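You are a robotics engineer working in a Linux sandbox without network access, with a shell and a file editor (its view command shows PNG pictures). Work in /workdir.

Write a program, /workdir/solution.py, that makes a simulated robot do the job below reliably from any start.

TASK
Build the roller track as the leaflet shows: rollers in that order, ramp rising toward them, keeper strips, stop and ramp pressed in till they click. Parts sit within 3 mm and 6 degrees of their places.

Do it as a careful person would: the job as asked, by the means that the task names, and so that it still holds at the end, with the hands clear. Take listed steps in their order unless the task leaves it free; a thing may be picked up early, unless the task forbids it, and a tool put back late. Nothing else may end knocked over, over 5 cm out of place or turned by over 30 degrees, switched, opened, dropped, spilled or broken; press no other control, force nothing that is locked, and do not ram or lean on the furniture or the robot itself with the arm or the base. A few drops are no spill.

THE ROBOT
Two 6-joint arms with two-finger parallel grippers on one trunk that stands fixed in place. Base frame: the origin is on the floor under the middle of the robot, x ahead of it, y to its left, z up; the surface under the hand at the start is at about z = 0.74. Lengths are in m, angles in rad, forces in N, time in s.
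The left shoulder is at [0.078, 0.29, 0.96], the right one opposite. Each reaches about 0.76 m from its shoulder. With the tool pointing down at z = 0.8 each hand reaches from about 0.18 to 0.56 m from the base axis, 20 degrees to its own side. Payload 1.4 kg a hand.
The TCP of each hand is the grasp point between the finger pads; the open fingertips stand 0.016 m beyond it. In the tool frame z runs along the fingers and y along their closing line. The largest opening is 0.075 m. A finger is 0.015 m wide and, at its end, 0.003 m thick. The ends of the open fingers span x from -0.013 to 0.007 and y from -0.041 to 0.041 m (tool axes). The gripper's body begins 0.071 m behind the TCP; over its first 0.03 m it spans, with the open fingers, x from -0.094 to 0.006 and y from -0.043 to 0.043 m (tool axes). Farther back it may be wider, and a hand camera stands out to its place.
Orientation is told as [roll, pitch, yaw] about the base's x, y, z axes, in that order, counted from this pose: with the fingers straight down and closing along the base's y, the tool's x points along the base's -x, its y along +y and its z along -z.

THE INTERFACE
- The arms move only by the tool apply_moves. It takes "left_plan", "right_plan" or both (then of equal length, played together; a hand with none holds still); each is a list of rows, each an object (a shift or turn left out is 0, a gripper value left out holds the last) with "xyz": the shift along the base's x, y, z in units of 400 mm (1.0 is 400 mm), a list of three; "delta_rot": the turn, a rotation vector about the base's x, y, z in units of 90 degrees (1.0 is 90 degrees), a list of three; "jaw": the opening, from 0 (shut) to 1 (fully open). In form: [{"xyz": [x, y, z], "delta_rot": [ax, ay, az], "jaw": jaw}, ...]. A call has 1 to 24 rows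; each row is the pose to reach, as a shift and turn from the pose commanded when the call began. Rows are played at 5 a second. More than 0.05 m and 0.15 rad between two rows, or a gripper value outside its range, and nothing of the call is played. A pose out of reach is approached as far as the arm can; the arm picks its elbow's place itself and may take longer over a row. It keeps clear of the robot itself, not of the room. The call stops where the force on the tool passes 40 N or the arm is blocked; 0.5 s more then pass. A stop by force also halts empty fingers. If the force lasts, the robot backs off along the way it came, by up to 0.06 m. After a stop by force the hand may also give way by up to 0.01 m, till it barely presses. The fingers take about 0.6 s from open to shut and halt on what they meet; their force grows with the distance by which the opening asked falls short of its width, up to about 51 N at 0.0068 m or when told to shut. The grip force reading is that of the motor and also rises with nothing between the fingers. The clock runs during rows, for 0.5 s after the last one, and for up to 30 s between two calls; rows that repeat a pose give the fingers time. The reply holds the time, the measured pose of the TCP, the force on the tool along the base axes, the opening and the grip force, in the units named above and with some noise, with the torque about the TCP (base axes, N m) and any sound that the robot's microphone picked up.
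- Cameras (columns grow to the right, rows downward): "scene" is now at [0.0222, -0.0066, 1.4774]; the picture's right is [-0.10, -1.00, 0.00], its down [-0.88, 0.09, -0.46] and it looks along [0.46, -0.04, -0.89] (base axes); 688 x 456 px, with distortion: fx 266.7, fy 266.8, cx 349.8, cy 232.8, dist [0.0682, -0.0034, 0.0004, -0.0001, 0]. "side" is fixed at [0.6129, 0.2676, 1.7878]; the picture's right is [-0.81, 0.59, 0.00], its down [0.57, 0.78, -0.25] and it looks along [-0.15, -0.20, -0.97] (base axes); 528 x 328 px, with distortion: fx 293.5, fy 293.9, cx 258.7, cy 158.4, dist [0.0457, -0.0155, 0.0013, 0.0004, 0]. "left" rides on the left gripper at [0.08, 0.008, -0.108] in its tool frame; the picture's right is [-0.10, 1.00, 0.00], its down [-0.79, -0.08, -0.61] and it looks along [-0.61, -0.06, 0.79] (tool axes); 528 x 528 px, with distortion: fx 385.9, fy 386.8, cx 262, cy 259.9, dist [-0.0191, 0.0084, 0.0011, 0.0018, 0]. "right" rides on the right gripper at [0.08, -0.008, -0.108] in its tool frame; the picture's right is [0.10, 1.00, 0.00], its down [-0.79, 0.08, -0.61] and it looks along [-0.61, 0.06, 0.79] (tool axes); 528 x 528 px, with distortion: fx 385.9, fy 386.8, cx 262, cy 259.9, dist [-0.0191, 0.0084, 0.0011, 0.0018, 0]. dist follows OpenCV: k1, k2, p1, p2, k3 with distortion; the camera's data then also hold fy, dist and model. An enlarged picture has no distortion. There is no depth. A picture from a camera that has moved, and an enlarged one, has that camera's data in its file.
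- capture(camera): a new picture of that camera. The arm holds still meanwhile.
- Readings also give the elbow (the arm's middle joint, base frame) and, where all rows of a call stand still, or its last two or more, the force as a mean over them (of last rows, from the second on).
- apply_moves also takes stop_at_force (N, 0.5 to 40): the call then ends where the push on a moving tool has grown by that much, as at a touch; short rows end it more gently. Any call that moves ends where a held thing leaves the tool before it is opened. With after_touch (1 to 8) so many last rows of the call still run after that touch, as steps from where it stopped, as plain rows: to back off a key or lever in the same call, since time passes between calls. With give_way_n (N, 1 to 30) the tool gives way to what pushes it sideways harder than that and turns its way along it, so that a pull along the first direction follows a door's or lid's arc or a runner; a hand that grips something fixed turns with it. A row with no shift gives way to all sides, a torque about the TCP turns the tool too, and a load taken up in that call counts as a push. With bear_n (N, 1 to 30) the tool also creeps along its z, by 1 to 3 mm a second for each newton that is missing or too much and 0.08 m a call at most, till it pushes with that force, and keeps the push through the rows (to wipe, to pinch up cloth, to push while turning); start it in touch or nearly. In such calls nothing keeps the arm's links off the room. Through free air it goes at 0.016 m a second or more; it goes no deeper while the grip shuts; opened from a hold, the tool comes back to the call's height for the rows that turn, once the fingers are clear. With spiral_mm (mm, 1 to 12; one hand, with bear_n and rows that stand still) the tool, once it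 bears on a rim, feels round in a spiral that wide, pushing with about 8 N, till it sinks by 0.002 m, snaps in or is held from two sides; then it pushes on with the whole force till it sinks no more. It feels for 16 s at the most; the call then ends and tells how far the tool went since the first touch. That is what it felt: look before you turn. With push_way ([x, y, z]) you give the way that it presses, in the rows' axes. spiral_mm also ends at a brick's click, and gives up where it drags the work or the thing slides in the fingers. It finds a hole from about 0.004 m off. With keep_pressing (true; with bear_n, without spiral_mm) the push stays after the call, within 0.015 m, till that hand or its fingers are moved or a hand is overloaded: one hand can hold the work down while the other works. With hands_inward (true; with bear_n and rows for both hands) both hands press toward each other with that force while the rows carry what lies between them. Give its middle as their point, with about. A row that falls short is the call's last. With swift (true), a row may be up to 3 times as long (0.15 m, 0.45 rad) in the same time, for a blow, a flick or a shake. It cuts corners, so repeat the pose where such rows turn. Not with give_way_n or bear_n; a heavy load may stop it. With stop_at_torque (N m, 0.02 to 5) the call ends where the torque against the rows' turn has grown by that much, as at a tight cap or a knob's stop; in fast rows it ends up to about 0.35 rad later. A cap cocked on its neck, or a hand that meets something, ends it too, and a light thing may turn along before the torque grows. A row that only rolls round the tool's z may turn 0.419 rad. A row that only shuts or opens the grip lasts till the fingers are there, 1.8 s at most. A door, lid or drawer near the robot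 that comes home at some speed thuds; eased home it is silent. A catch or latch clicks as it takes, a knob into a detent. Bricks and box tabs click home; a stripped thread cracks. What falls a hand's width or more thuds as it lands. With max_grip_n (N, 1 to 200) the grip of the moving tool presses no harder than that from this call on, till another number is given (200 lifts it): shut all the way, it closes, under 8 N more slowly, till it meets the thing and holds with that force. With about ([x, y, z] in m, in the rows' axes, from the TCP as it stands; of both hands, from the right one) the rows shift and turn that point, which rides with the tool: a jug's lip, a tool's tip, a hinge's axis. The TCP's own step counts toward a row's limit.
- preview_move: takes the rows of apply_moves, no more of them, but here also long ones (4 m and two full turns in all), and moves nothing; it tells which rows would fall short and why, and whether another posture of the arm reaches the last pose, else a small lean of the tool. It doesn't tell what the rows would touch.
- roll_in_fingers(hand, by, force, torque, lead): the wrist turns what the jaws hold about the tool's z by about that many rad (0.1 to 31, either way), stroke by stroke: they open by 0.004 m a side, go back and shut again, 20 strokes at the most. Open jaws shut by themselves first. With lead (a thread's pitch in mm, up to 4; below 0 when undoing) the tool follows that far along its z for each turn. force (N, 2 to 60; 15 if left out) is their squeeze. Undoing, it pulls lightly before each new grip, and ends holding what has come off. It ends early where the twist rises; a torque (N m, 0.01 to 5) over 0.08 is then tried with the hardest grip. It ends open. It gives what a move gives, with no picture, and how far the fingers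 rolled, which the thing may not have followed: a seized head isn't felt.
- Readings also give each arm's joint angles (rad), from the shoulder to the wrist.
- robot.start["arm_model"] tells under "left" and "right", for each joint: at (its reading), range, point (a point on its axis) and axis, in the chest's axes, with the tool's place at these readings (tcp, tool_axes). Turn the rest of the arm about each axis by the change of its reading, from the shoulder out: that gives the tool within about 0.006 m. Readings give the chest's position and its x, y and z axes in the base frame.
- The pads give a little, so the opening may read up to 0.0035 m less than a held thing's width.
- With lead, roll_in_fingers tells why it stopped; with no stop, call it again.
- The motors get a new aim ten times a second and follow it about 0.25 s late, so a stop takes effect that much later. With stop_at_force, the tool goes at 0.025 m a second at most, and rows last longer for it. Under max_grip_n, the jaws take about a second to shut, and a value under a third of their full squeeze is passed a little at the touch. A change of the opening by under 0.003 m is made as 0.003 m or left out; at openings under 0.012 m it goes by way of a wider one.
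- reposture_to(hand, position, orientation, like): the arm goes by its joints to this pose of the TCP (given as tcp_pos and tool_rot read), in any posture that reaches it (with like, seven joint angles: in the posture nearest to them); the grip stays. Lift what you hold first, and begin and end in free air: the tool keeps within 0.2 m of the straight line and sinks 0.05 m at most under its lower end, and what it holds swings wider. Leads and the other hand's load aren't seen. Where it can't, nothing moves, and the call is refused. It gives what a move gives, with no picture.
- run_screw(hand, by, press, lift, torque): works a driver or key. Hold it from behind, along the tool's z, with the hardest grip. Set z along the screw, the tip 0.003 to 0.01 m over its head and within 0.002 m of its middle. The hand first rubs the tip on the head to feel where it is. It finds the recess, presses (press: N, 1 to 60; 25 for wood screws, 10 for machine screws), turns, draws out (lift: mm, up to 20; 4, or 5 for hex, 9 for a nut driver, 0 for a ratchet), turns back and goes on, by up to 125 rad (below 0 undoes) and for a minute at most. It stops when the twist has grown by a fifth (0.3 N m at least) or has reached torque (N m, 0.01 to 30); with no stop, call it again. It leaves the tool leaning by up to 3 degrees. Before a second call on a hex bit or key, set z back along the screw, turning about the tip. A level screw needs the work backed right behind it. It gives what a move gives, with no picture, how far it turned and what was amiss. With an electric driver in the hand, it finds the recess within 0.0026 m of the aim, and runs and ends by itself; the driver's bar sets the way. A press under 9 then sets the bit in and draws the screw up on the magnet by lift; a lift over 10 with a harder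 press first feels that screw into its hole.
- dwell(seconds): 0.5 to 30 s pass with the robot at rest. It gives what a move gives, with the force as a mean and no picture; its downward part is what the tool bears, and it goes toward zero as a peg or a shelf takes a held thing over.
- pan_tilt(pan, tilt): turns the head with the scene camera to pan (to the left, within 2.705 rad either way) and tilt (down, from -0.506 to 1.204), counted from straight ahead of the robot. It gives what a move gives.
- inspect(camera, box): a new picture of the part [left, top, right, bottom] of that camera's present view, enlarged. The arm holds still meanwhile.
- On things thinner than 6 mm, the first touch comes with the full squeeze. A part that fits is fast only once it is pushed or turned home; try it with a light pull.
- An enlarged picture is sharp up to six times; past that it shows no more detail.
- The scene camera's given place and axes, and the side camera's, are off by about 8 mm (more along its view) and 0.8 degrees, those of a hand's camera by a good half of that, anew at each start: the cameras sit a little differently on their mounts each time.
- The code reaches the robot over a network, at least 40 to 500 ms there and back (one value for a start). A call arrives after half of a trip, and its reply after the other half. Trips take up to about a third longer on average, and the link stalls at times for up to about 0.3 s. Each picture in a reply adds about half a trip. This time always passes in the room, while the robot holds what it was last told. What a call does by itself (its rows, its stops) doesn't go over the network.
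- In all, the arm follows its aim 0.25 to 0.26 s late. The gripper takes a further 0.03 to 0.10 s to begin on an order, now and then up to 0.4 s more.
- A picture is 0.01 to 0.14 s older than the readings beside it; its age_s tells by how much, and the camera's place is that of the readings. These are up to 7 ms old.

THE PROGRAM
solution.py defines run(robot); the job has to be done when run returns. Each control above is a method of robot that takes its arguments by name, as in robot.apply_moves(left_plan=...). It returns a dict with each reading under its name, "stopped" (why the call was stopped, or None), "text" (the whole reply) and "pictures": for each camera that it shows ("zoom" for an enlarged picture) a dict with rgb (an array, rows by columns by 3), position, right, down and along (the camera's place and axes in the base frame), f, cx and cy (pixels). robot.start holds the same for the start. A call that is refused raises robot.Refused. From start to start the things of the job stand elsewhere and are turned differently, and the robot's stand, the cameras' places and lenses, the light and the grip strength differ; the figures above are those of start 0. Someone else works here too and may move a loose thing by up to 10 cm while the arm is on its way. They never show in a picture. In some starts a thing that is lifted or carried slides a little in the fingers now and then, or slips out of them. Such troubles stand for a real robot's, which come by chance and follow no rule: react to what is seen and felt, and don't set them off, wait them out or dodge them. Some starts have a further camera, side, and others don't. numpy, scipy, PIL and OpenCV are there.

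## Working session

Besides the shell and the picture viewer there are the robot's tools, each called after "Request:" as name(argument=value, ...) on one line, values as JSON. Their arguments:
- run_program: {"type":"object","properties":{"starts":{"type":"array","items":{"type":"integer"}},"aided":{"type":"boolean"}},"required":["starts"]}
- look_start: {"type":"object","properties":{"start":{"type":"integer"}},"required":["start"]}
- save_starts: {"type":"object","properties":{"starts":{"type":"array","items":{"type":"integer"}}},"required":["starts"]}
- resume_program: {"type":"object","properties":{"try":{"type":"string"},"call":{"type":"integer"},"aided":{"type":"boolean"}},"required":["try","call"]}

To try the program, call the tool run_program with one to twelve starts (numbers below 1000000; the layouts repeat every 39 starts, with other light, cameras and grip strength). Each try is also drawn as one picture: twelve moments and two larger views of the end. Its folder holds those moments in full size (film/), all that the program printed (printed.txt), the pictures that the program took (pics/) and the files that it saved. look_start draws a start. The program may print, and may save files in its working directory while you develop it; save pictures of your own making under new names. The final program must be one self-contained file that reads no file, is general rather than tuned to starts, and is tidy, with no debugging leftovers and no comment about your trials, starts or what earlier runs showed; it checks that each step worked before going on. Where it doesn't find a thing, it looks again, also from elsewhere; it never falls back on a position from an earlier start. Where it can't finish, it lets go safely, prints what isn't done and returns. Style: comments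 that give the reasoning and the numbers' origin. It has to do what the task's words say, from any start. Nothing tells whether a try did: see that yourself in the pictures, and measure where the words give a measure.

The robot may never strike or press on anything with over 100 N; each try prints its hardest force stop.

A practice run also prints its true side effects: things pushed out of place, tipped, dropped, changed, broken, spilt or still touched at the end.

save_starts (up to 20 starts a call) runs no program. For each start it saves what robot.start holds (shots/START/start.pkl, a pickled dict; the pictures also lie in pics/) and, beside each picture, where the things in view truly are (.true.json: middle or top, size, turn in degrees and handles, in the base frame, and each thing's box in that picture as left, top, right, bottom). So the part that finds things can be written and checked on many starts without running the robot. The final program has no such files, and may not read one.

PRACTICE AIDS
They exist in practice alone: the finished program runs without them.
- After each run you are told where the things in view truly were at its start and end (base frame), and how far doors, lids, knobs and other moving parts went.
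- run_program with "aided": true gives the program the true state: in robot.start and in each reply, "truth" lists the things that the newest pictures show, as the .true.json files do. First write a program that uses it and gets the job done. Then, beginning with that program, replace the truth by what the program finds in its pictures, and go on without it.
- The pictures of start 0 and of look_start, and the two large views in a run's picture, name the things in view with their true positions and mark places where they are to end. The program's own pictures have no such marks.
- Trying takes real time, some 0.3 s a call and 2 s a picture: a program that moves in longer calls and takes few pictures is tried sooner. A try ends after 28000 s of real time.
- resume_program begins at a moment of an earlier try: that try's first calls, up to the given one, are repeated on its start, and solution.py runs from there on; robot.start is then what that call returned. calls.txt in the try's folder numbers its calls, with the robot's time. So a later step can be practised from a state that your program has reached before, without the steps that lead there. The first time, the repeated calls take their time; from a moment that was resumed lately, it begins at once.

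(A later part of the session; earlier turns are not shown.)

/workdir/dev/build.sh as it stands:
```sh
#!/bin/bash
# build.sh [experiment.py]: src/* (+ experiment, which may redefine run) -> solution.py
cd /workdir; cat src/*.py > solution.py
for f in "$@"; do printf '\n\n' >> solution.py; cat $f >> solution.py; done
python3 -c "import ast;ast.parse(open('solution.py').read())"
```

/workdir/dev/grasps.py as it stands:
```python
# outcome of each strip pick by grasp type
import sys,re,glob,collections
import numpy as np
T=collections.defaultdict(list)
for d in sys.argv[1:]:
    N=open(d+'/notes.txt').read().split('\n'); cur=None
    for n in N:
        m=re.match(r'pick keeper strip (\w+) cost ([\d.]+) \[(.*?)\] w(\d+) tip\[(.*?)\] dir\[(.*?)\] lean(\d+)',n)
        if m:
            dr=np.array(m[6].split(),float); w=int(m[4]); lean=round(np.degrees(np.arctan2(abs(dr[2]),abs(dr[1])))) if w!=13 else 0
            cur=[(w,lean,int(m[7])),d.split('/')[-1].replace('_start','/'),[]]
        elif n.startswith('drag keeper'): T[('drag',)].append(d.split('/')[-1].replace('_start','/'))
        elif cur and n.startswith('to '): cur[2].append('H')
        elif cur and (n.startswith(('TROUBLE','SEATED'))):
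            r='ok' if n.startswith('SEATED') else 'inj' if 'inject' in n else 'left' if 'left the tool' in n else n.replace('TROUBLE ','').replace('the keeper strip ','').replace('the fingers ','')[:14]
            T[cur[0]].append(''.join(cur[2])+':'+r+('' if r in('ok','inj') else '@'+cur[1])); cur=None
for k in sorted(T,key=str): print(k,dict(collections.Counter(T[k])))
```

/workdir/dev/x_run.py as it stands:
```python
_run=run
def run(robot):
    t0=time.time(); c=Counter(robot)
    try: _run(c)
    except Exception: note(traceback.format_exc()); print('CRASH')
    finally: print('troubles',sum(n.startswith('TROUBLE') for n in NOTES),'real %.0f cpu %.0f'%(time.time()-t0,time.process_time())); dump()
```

```bash
cat /tmp/bash_jobs.1000/84f709f6a0ec/stdout | head -90
```

```text
[0 ok] [1 ok] == start 2
 DRAG 4.5 keeper strip [ 0.66 -0.25] right [ 0.65 -0.34 0.76] [ 0.47 0.18 -0.87] [-0.049 -0.049 0. ]
 47 s 
== start 3
 DRAG 9.7 keeper strip [ 0.66 -0.11] right [ 0.68 -0.19 0.76] [ 0.49 0.09 -0.87] [-0.023 -0.01 0. ]
 52 s 
[4 ok] [5 ok] == start 6
 DRAG 5.3 keeper strip [ 0.63 -0.24] right [ 0.63 -0.32 0.77] [ 0.32 0.13 -0.94] [-0.049 -0.049 0. ]
 55 s 
== start 7
 DRAG 17.7 keeper strip [0.71 0.08] left [0.73 0.16 0.76] [ 0.73 -0.15 -0.67] [-0.049 0.049 0. ]
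 DRAG 14.0 keeper strip [0.68 0.13] left [0.68 0.21 0.76] [ 0.5 -0.07 -0.87] [-0. 0.07 0. ]
 DRAG 11.1 keeper strip [0.68 0.2 ] left [0.68 0.11 0.76] [ 0.62 -0.18 -0.77] [0.027 0.065 0. ]
 DRAG 4.8 keeper strip [ 0.7 -0.3] right [ 0.67 -0.38 0.76] [ 0.42 -0.27 -0.87] [-0.045 -0. 0. ]
 112 s 
[8 ok] == start 9
 DRAG 11.4 keeper strip [ 0.71 -0.38] right [ 0.7 -0.29 0.76] [ 0.64 0.01 -0.77] [-0.017 -0.042 0. ]
 67 s 
== start 10
 DRAG 4.2 keeper strip [ 0.65 -0.18] right [ 0.64 -0.26 0.76] [ 0.34 0.02 -0.94] [-0.023 -0.01 0. ]
 44 s 
[11 ok] == start 12
 DRAG 10.8 stop [ 0.7 -0.01] right [ 0.69 -0.01 0.77] [ 0.68 0.31 -0.67] [ 0. -0.1 0. ]
 DRAG 7.1 stop [ 0.7 -0.11] right [ 0.69 -0.11 0.77] [ 0.62 0.18 -0.77] [ 0.01 -0.023 0. ]
 57 s 
[13 ok] == start 14
 DRAG 5.3 keeper strip [0.64 0.08] left [ 0.63 -0.01 0.76] [ 0.57 -0.3 -0.77] [0.027 0.065 0. ]
 37 s 
[15 ok] [16 ok] == start 17
 DRAG 3.0 stop [ 0.62 -0.16] right [ 0.62 -0.16 0.78] [ 0.33 0.08 -0.94] [-0.023 -0.01 0. ]
 43 s 
[18 ok] [19 ok] == start 20
 DRAG 3.8 keeper strip [ 0.64 -0.17] right [ 0.63 -0.25 0.76] [ 0.3 0.17 -0.94] [-0.018 -0.018 0. ]
 62 s 
== start 21
 DRAG 2.8 ramp [0.62 0.22] left [0.61 0.23 0.79] [ 0.33 0.1 -0.94] [-0.065 -0.027 0. ]
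 49 s 
[22 ok] == start 23
 DRAG 19.2 keeper strip [ 0.68 -0.07] right [0.66 0.01 0.76] [ 0.66 0.34 -0.67] [ 0.049 -0.049 0. ]
 DRAG 13.0 keeper strip [ 0.7 -0.12] right [ 0.71 -0.04 0.76] [ 0.74 -0.04 -0.67] [ 0. -0.1 0. ]
 DRAG 11.9 keeper strip [0.68 0.21] left [0.65 0.13 0.76] [ 0.62 -0.17 -0.77] [0.071 0.071 0. ]
 DRAG 8.1 keeper strip [0.71 0.29] left [0.72 0.2 0.76] [ 0.62 -0.41 -0.67] [-0. 0.1 0. ]
 DRAG 4.6 keeper strip [0.69 0.38] left [0.64 0.45 0.77] [ 0.48 0.12 -0.87] [-0.092 0.038 0. ]
 107 s 
== start 24
 DRAG 6.3 keeper strip [ 0.67 -0.02] right [ 0.66 -0.11 0.76] [ 0.48 0.15 -0.87] [-0.038 -0.092 0. ]
 56 s 
[25 ok] [26 ok] [27 ok] [28 ok] [29 ok] == start 30
 DRAG 10.3 keeper strip [ 0.68 -0.05] right [ 0.67 -0.14 0.76] [ 0.49 0.41 -0.77] [-0.017 -0.042 0. ]
 46 s 
[31 ok] == start 32
 DRAG 11.9 keeper strip [0.71 0.12] left [0.72 0.21 0.76] [ 0.64 -0.09 -0.77] [-0.049 0.049 0. ]
 DRAG 9.6 keeper strip [ 0.72 -0.22] right [ 0.69 -0.31 0.76] [ 0.5 -0.01 -0.87] [-0.018 -0.018 0. ]
 DRAG 7.1 keeper strip [ 0.7 -0.24] right [ 0.71 -0.16 0.76] [ 0.73 0.15 -0.67] [ 0.027 -0.065 0. ]
 62 s 
[33 ok] == start 34
 DRAG 10.0 keeper strip [0.69 0.07] left [ 0.67 -0.01 0.76] [ 0.66 -0.33 -0.67] [0.038 0.092 0. ]
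 DRAG 6.5 keeper strip [0.7 0.16] left [0.66 0.24 0.76] [ 0.5 -0.05 -0.87] [-0.018 -0.018 0. ]
 DRAG 13.7 keeper strip [ 0.72 -0.22] right [ 0.73 -0.3 0.76] [ 0.67 -0.31 -0.67] [-0.045 -0. 0. ]
 DRAG 10.6 keeper strip [ 0.7 -0.21] right [ 0.7 -0.13 0.76] [ 0.72 0.19 -0.67] [ 0.027 -0.065 0. ]
 81 s 
== start 35
 DRAG 7.1 keeper strip [0.67 0.1 ] left [0.67 0.18 0.76] [ 0.49 -0.09 -0.87] [-0.071 0.071 0. ]
 DRAG 8.5 keeper strip [ 0.63 -0.33] right [ 0.62 -0.42 0.76] [ 0.49 -0.1 -0.87] [0.045 0. 0. ]
 DRAG 5.9 keeper strip [ 0.65 -0.34] right [ 0.62 -0.25 0.77] [ 0.3 0.17 -0.94] [ 0. -0.045 0. ]
 73 s 
== start 36
 DRAG 14.0 keeper strip [ 0.74 -0.19] right [ 0.74 -0.27 0.76] [ 0.74 0.03 -0.67] [-0.049 0.049 0. ]
keeper [ 0.71 -0.14] 27.0: r[w8 tip[80 3 34] dir[-0.26 -0.88 -0.41]] > air l[w13 tip[-52 0 30] dir[ 0.5 -0. -0.87]] > air r[w13 tip[52 0 30] dir[-0.5 0. -0.87]] > goal slant 30
 55 s 
[37 ok] == start 38
 DRAG 5.0 keeper strip [ 0.65 -0.39] right [ 0.64 -0.31 0.76] [ 0.34 -0. -0.94] [-0.017 -0.042 0. ]
 DRAG 6.8 ramp [ 0.66 -0.01] left [ 0.65 -0.01 0.78] [ 0.57 -0.3 -0.77] [-0. 0.1 0. ]
 DRAG 3.3 ramp [0.66 0.09] left [0.65 0.09 0.78] [ 0.47 -0.17 -0.87] [-0.065 0.027 0. ]
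 57 s 
```

```bash
cd /workdir; dev/build.sh dev/dbg.py dev/x_run.py
```

```text
(no output)
```

Request:
run_program(starts=[7,9,12,23,33,34,35,36,38,21], aided=true)

```text
start 7: the program ran to its end; ended at 2324 s after 1046 calls; force stops 0; side effects: none; picture: runs/040_start7/film.png
truly, at the start (base frame, m): track channel middle [0.5, 0.077, 0.756], turned -91.0 degrees; plain roller middle [0.406, 0.385, 0.763], turned 0.0 degrees; brake roller middle [0.472, -0.285, 0.763], turned 0.0 degrees; plain roller middle [0.537, 0.385, 0.763], turned 0.0 degrees; plain roller middle [0.604, 0.385, 0.763], turned 0.0 degrees; brake roller middle [0.603, -0.285, 0.763], turned 0.0 degrees; plain roller middle [0.537, -0.285, 0.763], turned 0.0 degrees; plain roller middle [0.405, -0.285, 0.763], turned 0.0 degrees; entry roller middle [0.471, 0.385, 0.763], turned 0.0 degrees; keeper strip middle [0.71, 0.081, 0.745], turned -103.0 degrees; keeper strip middle [0.639, 0.185, 0.763], turned -90.0 degrees; keeper strip middle [0.695, -0.297, 0.745], turned 77.0 degrees; keeper strip middle [0.639, -0.085, 0.763], turned -90.0 degrees; carton stop middle [0.504, -0.376, 0.751], turned 29.0 degrees; entry ramp middle [0.386, 0.257, 0.755], turned 57.0 degrees
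truly, at the end (base frame, m): track channel middle [0.5, 0.076, 0.756], turned -91.0 degrees; plain roller middle [0.503, 0.258, 0.765], turned -91.0 degrees; brake roller middle [0.499, 0.051, 0.765], turned 89.0 degrees; plain roller middle [0.5, 0.102, 0.765], turned -92.0 degrees; plain roller middle [0.501, 0.154, 0.765], turned -91.0 degrees; brake roller middle [0.502, 0.207, 0.765], turned 89.0 degrees; plain roller middle [0.497, -0.054, 0.765], turned 89.0 degrees; plain roller middle [0.498, -0.001, 0.765], turned 89.0 degrees; entry roller middle [0.496, -0.105, 0.765], turned -91.0 degrees; keeper strip middle [0.526, -0.028, 0.762], turned -91.0 degrees; keeper strip middle [0.53, 0.18, 0.762], turned -91.0 degrees; keeper strip middle [0.474, 0.181, 0.762], turned 89.0 degrees; keeper strip middle [0.47, -0.027, 0.762], turned -91.0 degrees; carton stop middle [0.504, 0.301, 0.778], turned -91.0 degrees; entry ramp middle [0.496, -0.146, 0.764], turned -91.0 degrees
The roller track is built.
troubles 2 real 1795 cpu 304

start 9: the program ran to its end; ended at 1688 s after 848 calls; force stops 0; side effects: none; picture: runs/040_start9/film.png
truly, at the start (base frame, m): track channel middle [0.502, -0.183, 0.756], turned 92.0 degrees; plain roller middle [0.406, 0.185, 0.763], turned 0.0 degrees; brake roller middle [0.472, -0.485, 0.763], turned 0.0 degrees; plain roller middle [0.537, 0.185, 0.763], turned 0.0 degrees; plain roller middle [0.604, 0.185, 0.763], turned 0.0 degrees; brake roller middle [0.603, -0.485, 0.763], turned 0.0 degrees; plain roller middle [0.537, -0.485, 0.763], turned 0.0 degrees; plain roller middle [0.405, -0.485, 0.763], turned 0.0 degrees; entry roller middle [0.471, 0.185, 0.763], turned 0.0 degrees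; keeper strip middle [0.375, -0.093, 0.745], turned -125.0 degrees; keeper strip middle [0.524, 0.122, 0.745], turned -4.0 degrees; keeper strip middle [0.591, -0.285, 0.763], turned -90.0 degrees; keeper strip middle [0.714, -0.377, 0.745], turned -81.0 degrees; carton stop middle [0.307, -0.472, 0.751], turned -54.0 degrees; entry ramp middle [0.442, 0.277, 0.755], turned 114.0 degrees
truly, at the end (base frame, m): track channel middle [0.502, -0.183, 0.756], turned 92.0 degrees; plain roller middle [0.507, -0.364, 0.765], turned 92.0 degrees; brake roller middle [0.505, -0.312, 0.765], turned 91.0 degrees; plain roller middle [0.498, -0.053, 0.765], turned -88.0 degrees; plain roller middle [0.499, -0.105, 0.765], turned 92.0 degrees; brake roller middle [0.501, -0.157, 0.765], turned 92.0 degrees; plain roller middle [0.502, -0.209, 0.765], turned 92.0 degrees; plain roller middle [0.504, -0.261, 0.765], turned 92.0 degrees; entry roller middle [0.496, -0.001, 0.765], turned -88.0 degrees; keeper strip middle [0.477, -0.287, 0.762], turned -88.0 degrees; keeper strip middle [0.533, -0.286, 0.762], turned 92.0 degrees; keeper strip middle [0.471, -0.08, 0.762], turned 92.0 degrees; keeper strip middle [0.527, -0.078, 0.762], turned 92.0 degrees; carton stop middle [0.508, -0.408, 0.778], turned 92.0 degrees; entry ramp middle [0.495, 0.039, 0.764], turned 92.0 degrees
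The roller track is built.
troubles 1 real 1302 cpu 189

start 12: the program ran to its end; ended at 2375 s after 1081 calls; force stops 0; side effects: none; picture: runs/040_start12/film.png
truly, at the start (base frame, m): track channel middle [0.503, 0.041, 0.756], turned 87.0 degrees; plain roller middle [0.406, 0.385, 0.763], turned 0.0 degrees; brake roller middle [0.472, -0.285, 0.763], turned 0.0 degrees; plain roller middle [0.537, 0.385, 0.763], turned 0.0 degrees; plain roller middle [0.604, 0.385, 0.763], turned 0.0 degrees; brake roller middle [0.603, -0.285, 0.763], turned 0.0 degrees; plain roller middle [0.537, -0.285, 0.763], turned 0.0 degrees; plain roller middle [0.405, -0.285, 0.763], turned 0.0 degrees; entry roller middle [0.471, 0.385, 0.763], turned 0.0 degrees; keeper strip middle [0.591, 0.185, 0.763], turned -90.0 degrees; keeper strip middle [0.639, 0.185, 0.763], turned -90.0 degrees; keeper strip middle [0.593, -0.052, 0.764], turned -84.0 degrees; keeper strip middle [0.358, -0.089, 0.745], turned -79.0 degrees; carton stop middle [0.698, -0.011, 0.751], turned 25.0 degrees; entry ramp middle [0.373, 0.074, 0.755], turned 50.0 degrees
truly, at the end (base frame, m): track channel middle [0.503, 0.041, 0.756], turned 87.0 degrees; plain roller middle [0.507, 0.119, 0.765], turned -93.0 degrees; brake roller middle [0.496, -0.088, 0.765], turned 87.0 degrees; plain roller middle [0.51, 0.171, 0.765], turned -93.0 degrees; plain roller middle [0.502, 0.015, 0.765], turned -93.0 degrees; brake roller middle [0.504, 0.067, 0.765], turned 88.0 degrees; plain roller middle [0.499, -0.037, 0.765], turned 87.0 degrees; plain roller middle [0.493, -0.141, 0.765], turned 86.0 degrees; entry roller middle [0.513, 0.223, 0.765], turned 86.0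 degrees; keeper strip middle [0.537, 0.143, 0.762], turned -93.0 degrees; keeper strip middle [0.481, 0.146, 0.762], turned 87.0 degrees; keeper strip middle [0.525, -0.064, 0.762], turned -93.0 degrees; keeper strip middle [0.469, -0.061, 0.762], turned -93.0 degrees; carton stop middle [0.491, -0.184, 0.778], turned -93.0 degrees; entry ramp middle [0.515, 0.263, 0.764], turned 87.0 degrees
The roller track is built.
troubles 5 real 1759 cpu 271

start 23: the program ran to its end; ended at 2227 s after 1032 calls; force stops 0; side effects: none; picture: runs/040_start23/film.png
truly, at the start (base frame, m): track channel middle [0.464, 0.021, 0.756], turned -93.0 degrees; plain roller middle [0.406, 0.335, 0.763], turned 0.0 degrees; brake roller middle [0.472, -0.335, 0.763], turned 0.0 degrees; plain roller middle [0.537, 0.335, 0.763], turned 0.0 degrees; plain roller middle [0.604, 0.335, 0.763], turned 0.0 degrees; brake roller middle [0.603, -0.335, 0.763], turned 0.0 degrees; plain roller middle [0.537, -0.335, 0.763], turned 0.0 degrees; plain roller middle [0.405, -0.335, 0.763], turned 0.0 degrees; entry roller middle [0.471, 0.335, 0.763], turned 0.0 degrees; keeper strip middle [0.331, 0.301, 0.745], turned -82.0 degrees; keeper strip middle [0.685, 0.212, 0.747], turned 76.0 degrees; keeper strip middle [0.68, -0.074, 0.746], turned -80.0 degrees; keeper strip middle [0.583, -0.174, 0.763], turned -110.0 degrees; carton stop middle [0.345, -0.164, 0.751], turned -156.0 degrees; entry ramp middle [0.366, -0.07, 0.755], turned -108.0 degrees
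truly, at the end (base frame, m): track channel middle [0.464, 0.021, 0.756], turned -93.0 degrees; plain roller middle [0.473, 0.203, 0.765], turned -93.0 degrees; brake roller middle [0.463, -0.005, 0.765], turned 87.0 degrees; plain roller middle [0.468, 0.099, 0.765], turned -93.0 degrees; plain roller middle [0.465, 0.047, 0.765], turned -93.0 degrees; brake roller middle [0.47, 0.151, 0.765], turned 87.0 degrees; plain roller middle [0.46, -0.057, 0.765], turned 87.0 degrees; plain roller middle [0.458, -0.109, 0.765], turned 87.0 degrees; entry roller middle [0.455, -0.161, 0.765], turned -92.0 degrees; keeper strip middle [0.487, -0.084, 0.762], turned 87.0 degrees; keeper strip middle [0.497, 0.123, 0.762], turned -93.0 degrees; keeper strip middle [0.441, 0.126, 0.762], turned 87.0 degrees; keeper strip middle [0.431, -0.081, 0.762], turned -93.0 degrees; carton stop middle [0.475, 0.246, 0.778], turned -93.0 degrees; entry ramp middle [0.453, -0.201, 0.764], turned -93.0 degrees
The roller track is built.
troubles 2 real 1866 cpu 327

start 33: the program ran to its end; ended at 1593 s after 826 calls; force stops 0; side effects: none; picture: runs/040_start33/film.png
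truly, at the start (base frame, m): track channel middle [0.372, -0.066, 0.756], turned -91.0 degrees; plain roller middle [0.306, 0.285, 0.763], turned 0.0 degrees; brake roller middle [0.372, -0.385, 0.763], turned 0.0 degrees; plain roller middle [0.437, 0.285, 0.763], turned 0.0 degrees; plain roller middle [0.504, 0.285, 0.763], turned 0.0 degrees; brake roller middle [0.503, -0.385, 0.763], turned 0.0 degrees; plain roller middle [0.437, -0.385, 0.763], turned 0.0 degrees; plain roller middle [0.305, -0.385, 0.763], turned 0.0 degrees; entry roller middle [0.371, 0.285, 0.763], turned 0.0 degrees; keeper strip middle [0.643, 0.081, 0.745], turned -89.0 degrees; keeper strip middle [0.46, 0.034, 0.747], turned -94.0 degrees; keeper strip middle [0.536, -0.207, 0.749], turned -9.0 degrees; keeper strip middle [0.239, -0.105, 0.745], turned -94.0 degrees; carton stop middle [0.367, -0.491, 0.751], turned -165.0 degrees; entry ramp middle [0.24, 0.37, 0.755], turned 158.0 degrees
truly, at the end (base frame, m): track channel middle [0.371, -0.066, 0.756], turned -91.0 degrees; plain roller middle [0.373, 0.116, 0.765], turned -91.0 degrees; brake roller middle [0.37, -0.092, 0.765], turned 89.0 degrees; plain roller middle [0.372, 0.011, 0.765], turned -91.0 degrees; plain roller middle [0.371, -0.041, 0.765], turned -91.0 degrees; brake roller middle [0.372, 0.064, 0.765], turned 89.0 degrees; plain roller middle [0.37, -0.144, 0.765], turned 89.0 degrees; plain roller middle [0.369, -0.197, 0.765], turned 89.0 degrees; entry roller middle [0.369, -0.248, 0.765], turned -91.0 degrees; keeper strip middle [0.4, 0.037, 0.762], turned 89.0 degrees; keeper strip middle [0.342, -0.17, 0.762], turned -91.0 degrees; keeper strip middle [0.344, 0.038, 0.762], turned 89.0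 degrees; keeper strip middle [0.398, -0.17, 0.762], turned -91.0 degrees; carton stop middle [0.374, 0.159, 0.778], turned -91.0 degrees; entry ramp middle [0.368, -0.288, 0.764], turned -90.0 degrees
The roller track is built.
troubles 0 real 1316 cpu 192

start 34: the program ran to its end; ended at 4876 s after 2263 calls; force stops 0; side effects: none; picture: runs/040_start34/film.png
truly, at the start (base frame, m): track channel middle [0.516, -0.056, 0.756], turned -89.0 degrees; plain roller middle [0.406, 0.285, 0.763], turned 0.0 degrees; brake roller middle [0.472, -0.385, 0.763], turned 0.0 degrees; plain roller middle [0.537, 0.285, 0.763], turned 0.0 degrees; plain roller middle [0.604, 0.285, 0.763], turned 0.0 degrees; brake roller middle [0.603, -0.385, 0.763], turned 0.0 degrees; plain roller middle [0.537, -0.385, 0.763], turned 0.0 degrees; plain roller middle [0.405, -0.385, 0.763], turned 0.0 degrees; entry roller middle [0.471, 0.285, 0.763], turned 0.0 degrees; keeper strip middle [0.375, 0.083, 0.745], turned -37.0 degrees; keeper strip middle [0.691, 0.073, 0.745], turned 86.0 degrees; keeper strip middle [0.719, -0.215, 0.745], turned -82.0 degrees; keeper strip middle [0.503, -0.518, 0.745], turned -150.0 degrees; carton stop middle [0.396, -0.259, 0.751], turned 12.0 degrees; entry ramp middle [0.396, -0.093, 0.755], turned 162.0 degrees
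truly, at the end (base frame, m): track channel middle [0.515, -0.057, 0.756], turned -89.0 degrees; plain roller middle [0.512, 0.125, 0.765], turned -89.0 degrees; brake roller middle [0.515, -0.082, 0.765], turned 91.0 degrees; plain roller middle [0.515, -0.03, 0.765], turned -89.0 degrees; plain roller middle [0.514, 0.021, 0.765], turned -89.0 degrees; brake roller middle [0.513, 0.074, 0.765], turned 91.0 degrees; plain roller middle [0.517, -0.186, 0.765], turned -89.0 degrees; plain roller middle [0.516, -0.134, 0.765], turned 91.0 degrees; entry roller middle [0.518, -0.238, 0.765], turned -89.0 degrees; keeper strip middle [0.489, -0.161, 0.762], turned -89.0 degrees; keeper strip middle [0.37, -0.027, 0.745], turned 70.0 degrees; keeper strip middle [0.541, 0.048, 0.762], turned -89.0 degrees; keeper strip middle [0.485, 0.047, 0.762], turned -89.0 degrees; carton stop middle [0.396, -0.259, 0.751], turned 12.0 degrees; entry ramp middle [0.403, -0.094, 0.755], turned 168.0 degrees
Gave up: a part is missing
Not done: keeper strip, stop, ramp
troubles 31 real 3269 cpu 691

start 35: the program ran to its end; ended at 1582 s after 817 calls; force stops 0; side effects: none; picture: runs/040_start35/film.png
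truly, at the start (base frame, m): track channel middle [0.438, -0.11, 0.756], turned -98.0 degrees; plain roller middle [0.356, 0.185, 0.763], turned 0.0 degrees; brake roller middle [0.422, -0.485, 0.763], turned 0.0 degrees; plain roller middle [0.487, 0.185, 0.763], turned 0.0 degrees; plain roller middle [0.554, 0.185, 0.763], turned 0.0 degrees; brake roller middle [0.553, -0.485, 0.763], turned 0.0 degrees; plain roller middle [0.487, -0.485, 0.763], turned 0.0 degrees; plain roller middle [0.355, -0.485, 0.763], turned 0.0 degrees; entry roller middle [0.421, 0.185, 0.763], turned 0.0 degrees; keeper strip middle [0.541, -0.015, 0.763], turned -90.0 degrees; keeper strip middle [0.667, 0.1, 0.745], turned -93.0 degrees; keeper strip middle [0.303, -0.141, 0.745], turned 98.0 degrees; keeper strip middle [0.629, -0.333, 0.747], turned 94.0 degrees; carton stop middle [0.629, -0.149, 0.751], turned -179.0 degrees; entry ramp middle [0.298, 0.062, 0.755], turned 25.0 degrees
truly, at the end (base frame, m): track channel middle [0.438, -0.11, 0.756], turned -98.0 degrees; plain roller middle [0.462, 0.071, 0.765], turned -97.0 degrees; brake roller middle [0.434, -0.135, 0.765], turned 82.0 degrees; plain roller middle [0.441, -0.084, 0.765], turned -98.0 degrees; plain roller middle [0.447, -0.032, 0.765], turned -97.0 degrees; brake roller middle [0.454, 0.019, 0.765], turned 82.0 degrees; plain roller middle [0.42, -0.238, 0.765], turned -98.0 degrees; plain roller middle [0.427, -0.187, 0.765], turned 82.0 degrees; entry roller middle [0.414, -0.29, 0.765], turned -97.0 degrees; keeper strip middle [0.452, -0.216, 0.762], turned -98.0 degrees; keeper strip middle [0.424, -0.003, 0.762], turned 82.0 degrees; keeper strip middle [0.396, -0.209, 0.762], turned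 82.0 degrees; keeper strip middle [0.479, -0.01, 0.762], turned -98.0 degrees; carton stop middle [0.467, 0.113, 0.778], turned -98.0 degrees; entry ramp middle [0.408, -0.33, 0.764], turned -98.0 degrees
The roller track is built.
troubles 0 real 1237 cpu 178

start 36: the program ran to its end; ended at 2701 s after 1421 calls; force stops 0; side effects: none; picture: runs/040_start36/film.png
truly, at the start (base frame, m): track channel middle [0.494, -0.15, 0.756], turned -90.0 degrees; plain roller middle [0.406, 0.185, 0.763], turned 0.0 degrees; brake roller middle [0.472, -0.485, 0.763], turned 0.0 degrees; plain roller middle [0.537, 0.185, 0.763], turned 0.0 degrees; plain roller middle [0.604, 0.185, 0.763], turned 0.0 degrees; brake roller middle [0.603, -0.485, 0.763], turned 0.0 degrees; plain roller middle [0.537, -0.485, 0.763], turned 0.0 degrees; plain roller middle [0.405, -0.485, 0.763], turned 0.0 degrees; entry roller middle [0.471, 0.185, 0.763], turned 0.0 degrees; keeper strip middle [0.488, 0.126, 0.745], turned 180.0 degrees; keeper strip middle [0.649, -0.002, 0.749], turned -173.0 degrees; keeper strip middle [0.735, -0.189, 0.745], turned -86.0 degrees; keeper strip middle [0.366, -0.28, 0.745], turned 72.0 degrees; carton stop middle [0.374, -0.575, 0.751], turned 59.0 degrees; entry ramp middle [0.421, 0.308, 0.755], turned 36.0 degrees
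truly, at the end (base frame, m): track channel middle [0.495, -0.15, 0.756], turned -89.0 degrees; plain roller middle [0.492, 0.032, 0.765], turned -89.0 degrees; brake roller middle [0.494, -0.176, 0.765], turned -89.0 degrees; plain roller middle [0.493, -0.073, 0.765], turned -90.0 degrees; plain roller middle [0.495, -0.28, 0.765], turned -89.0 degrees; brake roller middle [0.493, -0.021, 0.765], turned 90.0 degrees; plain roller middle [0.496, -0.228, 0.765], turned -89.0 degrees; plain roller middle [0.494, -0.125, 0.765], turned 90.0 degrees; entry roller middle [0.496, -0.333, 0.765], turned -89.0 degrees; keeper strip middle [0.468, -0.254, 0.762], turned 91.0 degrees; keeper strip middle [0.465, -0.047, 0.762], turned -89.0 degrees; keeper strip middle [0.521, -0.046, 0.762], turned -89.0 degrees; keeper strip middle [0.524, -0.254, 0.762], turned 91.0 degrees; carton stop middle [0.492, 0.075, 0.778], turned -89.0 degrees; entry ramp middle [0.497, -0.372, 0.764], turned -89.0 degrees
The roller track is built.
troubles 8 real 2194 cpu 365

start 38: the program ran to its end; ended at 1830 s after 993 calls; force stops 0; side effects: none; picture: runs/040_start38/film.png
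truly, at the start (base frame, m): track channel middle [0.401, -0.156, 0.756], turned -99.0 degrees; plain roller middle [0.356, 0.185, 0.763], turned 0.0 degrees; brake roller middle [0.422, -0.485, 0.763], turned 0.0 degrees; plain roller middle [0.487, 0.185, 0.763], turned 0.0 degrees; plain roller middle [0.554, 0.185, 0.763], turned 0.0 degrees; brake roller middle [0.553, -0.485, 0.763], turned 0.0 degrees; plain roller middle [0.487, -0.485, 0.763], turned 0.0 degrees; plain roller middle [0.355, -0.485, 0.763], turned 0.0 degrees; entry roller middle [0.421, 0.185, 0.763], turned 0.0 degrees; keeper strip middle [0.463, 0.267, 0.745], turned 172.0 degrees; keeper strip middle [0.619, 0.101, 0.745], turned -9.0 degrees; keeper strip middle [0.646, -0.393, 0.745], turned 88.0 degrees; keeper strip middle [0.588, -0.285, 0.763], turned -90.0 degrees; carton stop middle [0.666, -0.169, 0.751], turned -176.0 degrees; entry ramp middle [0.659, -0.012, 0.755], turned 119.0 degrees
truly, at the end (base frame, m): track channel middle [0.401, -0.156, 0.756], turned -99.0 degrees; plain roller middle [0.428, 0.024, 0.765], turned -99.0 degrees; brake roller middle [0.42, -0.027, 0.765], turned 81.0 degrees; plain roller middle [0.404, -0.13, 0.765], turned -99.0 degrees; plain roller middle [0.412, -0.078, 0.765], turned -99.0 degrees; brake roller middle [0.397, -0.181, 0.765], turned 81.0 degrees; plain roller middle [0.381, -0.284, 0.765], turned -99.0 degrees; plain roller middle [0.389, -0.233, 0.765], turned -99.0 degrees; entry roller middle [0.373, -0.335, 0.765], turned -99.0 degrees; keeper strip middle [0.444, -0.057, 0.762], turned 81.0 degrees; keeper strip middle [0.357, -0.254, 0.762], turned 81.0 degrees; keeper strip middle [0.389, -0.049, 0.762], turned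 81.0 degrees; keeper strip middle [0.413, -0.262, 0.762], turned -99.0 degrees; carton stop middle [0.435, 0.067, 0.778], turned 81.0 degrees; entry ramp middle [0.367, -0.375, 0.764], turned -99.0 degrees
The roller track is built.
troubles 5 real 1506 cpu 232

start 21: the program ran to its end; ended at 1560 s after 814 calls; force stops 0; side effects: none; picture: runs/040_start21/film.png
truly, at the start (base frame, m): track channel middle [0.39, -0.081, 0.756], turned -91.0 degrees; plain roller middle [0.306, 0.285, 0.763], turned 0.0 degrees; brake roller middle [0.372, -0.385, 0.763], turned 0.0 degrees; plain roller middle [0.437, 0.285, 0.763], turned 0.0 degrees; plain roller middle [0.504, 0.285, 0.763], turned 0.0 degrees; brake roller middle [0.503, -0.385, 0.763], turned 0.0 degrees; plain roller middle [0.437, -0.385, 0.763], turned 0.0 degrees; plain roller middle [0.305, -0.385, 0.763], turned 0.0 degrees; entry roller middle [0.371, 0.285, 0.763], turned 0.0 degrees; keeper strip middle [0.453, 0.124, 0.745], turned 90.0 degrees; keeper strip middle [0.601, 0.049, 0.745], turned 95.0 degrees; keeper strip middle [0.222, -0.253, 0.745], turned -93.0 degrees; keeper strip middle [0.568, -0.113, 0.747], turned 115.0 degrees; carton stop middle [0.28, -0.084, 0.751], turned -25.0 degrees; entry ramp middle [0.615, 0.224, 0.755], turned 84.0 degrees
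truly, at the end (base frame, m): track channel middle [0.389, -0.081, 0.756], turned -90.0 degrees; plain roller middle [0.389, -0.054, 0.765], turned -90.0 degrees; brake roller middle [0.389, -0.106, 0.765], turned 90.0 degrees; plain roller middle [0.39, 0.101, 0.765], turned -90.0 degrees; plain roller middle [0.39, -0.003, 0.765], turned -90.0 degrees; brake roller middle [0.39, 0.05, 0.765], turned 90.0 degrees; plain roller middle [0.389, -0.159, 0.765], turned 90.0 degrees; plain roller middle [0.389, -0.211, 0.765], turned -90.0 degrees; entry roller middle [0.388, -0.263, 0.765], turned -90.0 degrees; keeper strip middle [0.361, -0.184, 0.762], turned -90.0 degrees; keeper strip middle [0.417, -0.185, 0.762], turned 90.0 degrees; keeper strip middle [0.418, 0.023, 0.762], turned -90.0 degrees; keeper strip middle [0.362, 0.023, 0.762], turned 90.0 degrees; carton stop middle [0.391, 0.144, 0.778], turned -90.0 degrees; entry ramp middle [0.388, -0.303, 0.764], turned -90.0 degrees
The roller track is built.
troubles 0 real 1276 cpu 184
```

```bash
cd /workdir; ls; ls runs | tail -15; wc -l src/*; grep -E '^(TROUBLE|INJECT)' runs/040_start34/notes.txt | head -40
```

```text
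dev
pics
runs
shots
solution.py
src
start0
039_start28
039_start29
039_start30
039_start31
039_start32
040_start12
040_start21
040_start23
040_start33
040_start34
040_start35
040_start36
040_start38
040_start7
040_start9
   112 src/10_geom.py
    89 src/15_arm.py
   101 src/20_shape.py
   135 src/25_parts.py
   262 src/30_vision.py
   179 src/40_things.py
   323 src/45_survey.py
    95 src/50_terrain.py
   289 src/55_arm.py
    97 src/60_calibration.py
   124 src/62_grasps.py
   309 src/65_plan.py
   217 src/70_bench.py
   159 src/75_sight.py
   368 src/80_work.py
   168 src/90_job.py
  3027 total
TROUBLE the red roller is not in its seat
TROUBLE the keeper strip doesn't show to the other hand
TROUBLE the keeper strip doesn't go in
TROUBLE a pose is out of reach
TROUBLE a pose is out of reach
TROUBLE a pose is out of reach
TROUBLE the fingers missed the keeper strip
TROUBLE stopped in row 10 (left hand): the held thing left the tool; the commanded pose is now the measured one
TROUBLE a part is missing
TROUBLE a part is missing
TROUBLE a part is missing
TROUBLE a part is missing
TROUBLE a part is missing
TROUBLE a part is missing
TROUBLE a part is missing
TROUBLE a part is missing
TROUBLE a part is missing
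TROUBLE a part is missing
TROUBLE a part is missing
TROUBLE a part is missing
TROUBLE a part is missing
TROUBLE a part is missing
TROUBLE a part is missing
TROUBLE a part is missing
TROUBLE a part is missing
TROUBLE a part is missing
TROUBLE a part is missing
TROUBLE a part is missing
TROUBLE a part is missing
TROUBLE a part is missing
TROUBLE a part is missing
```

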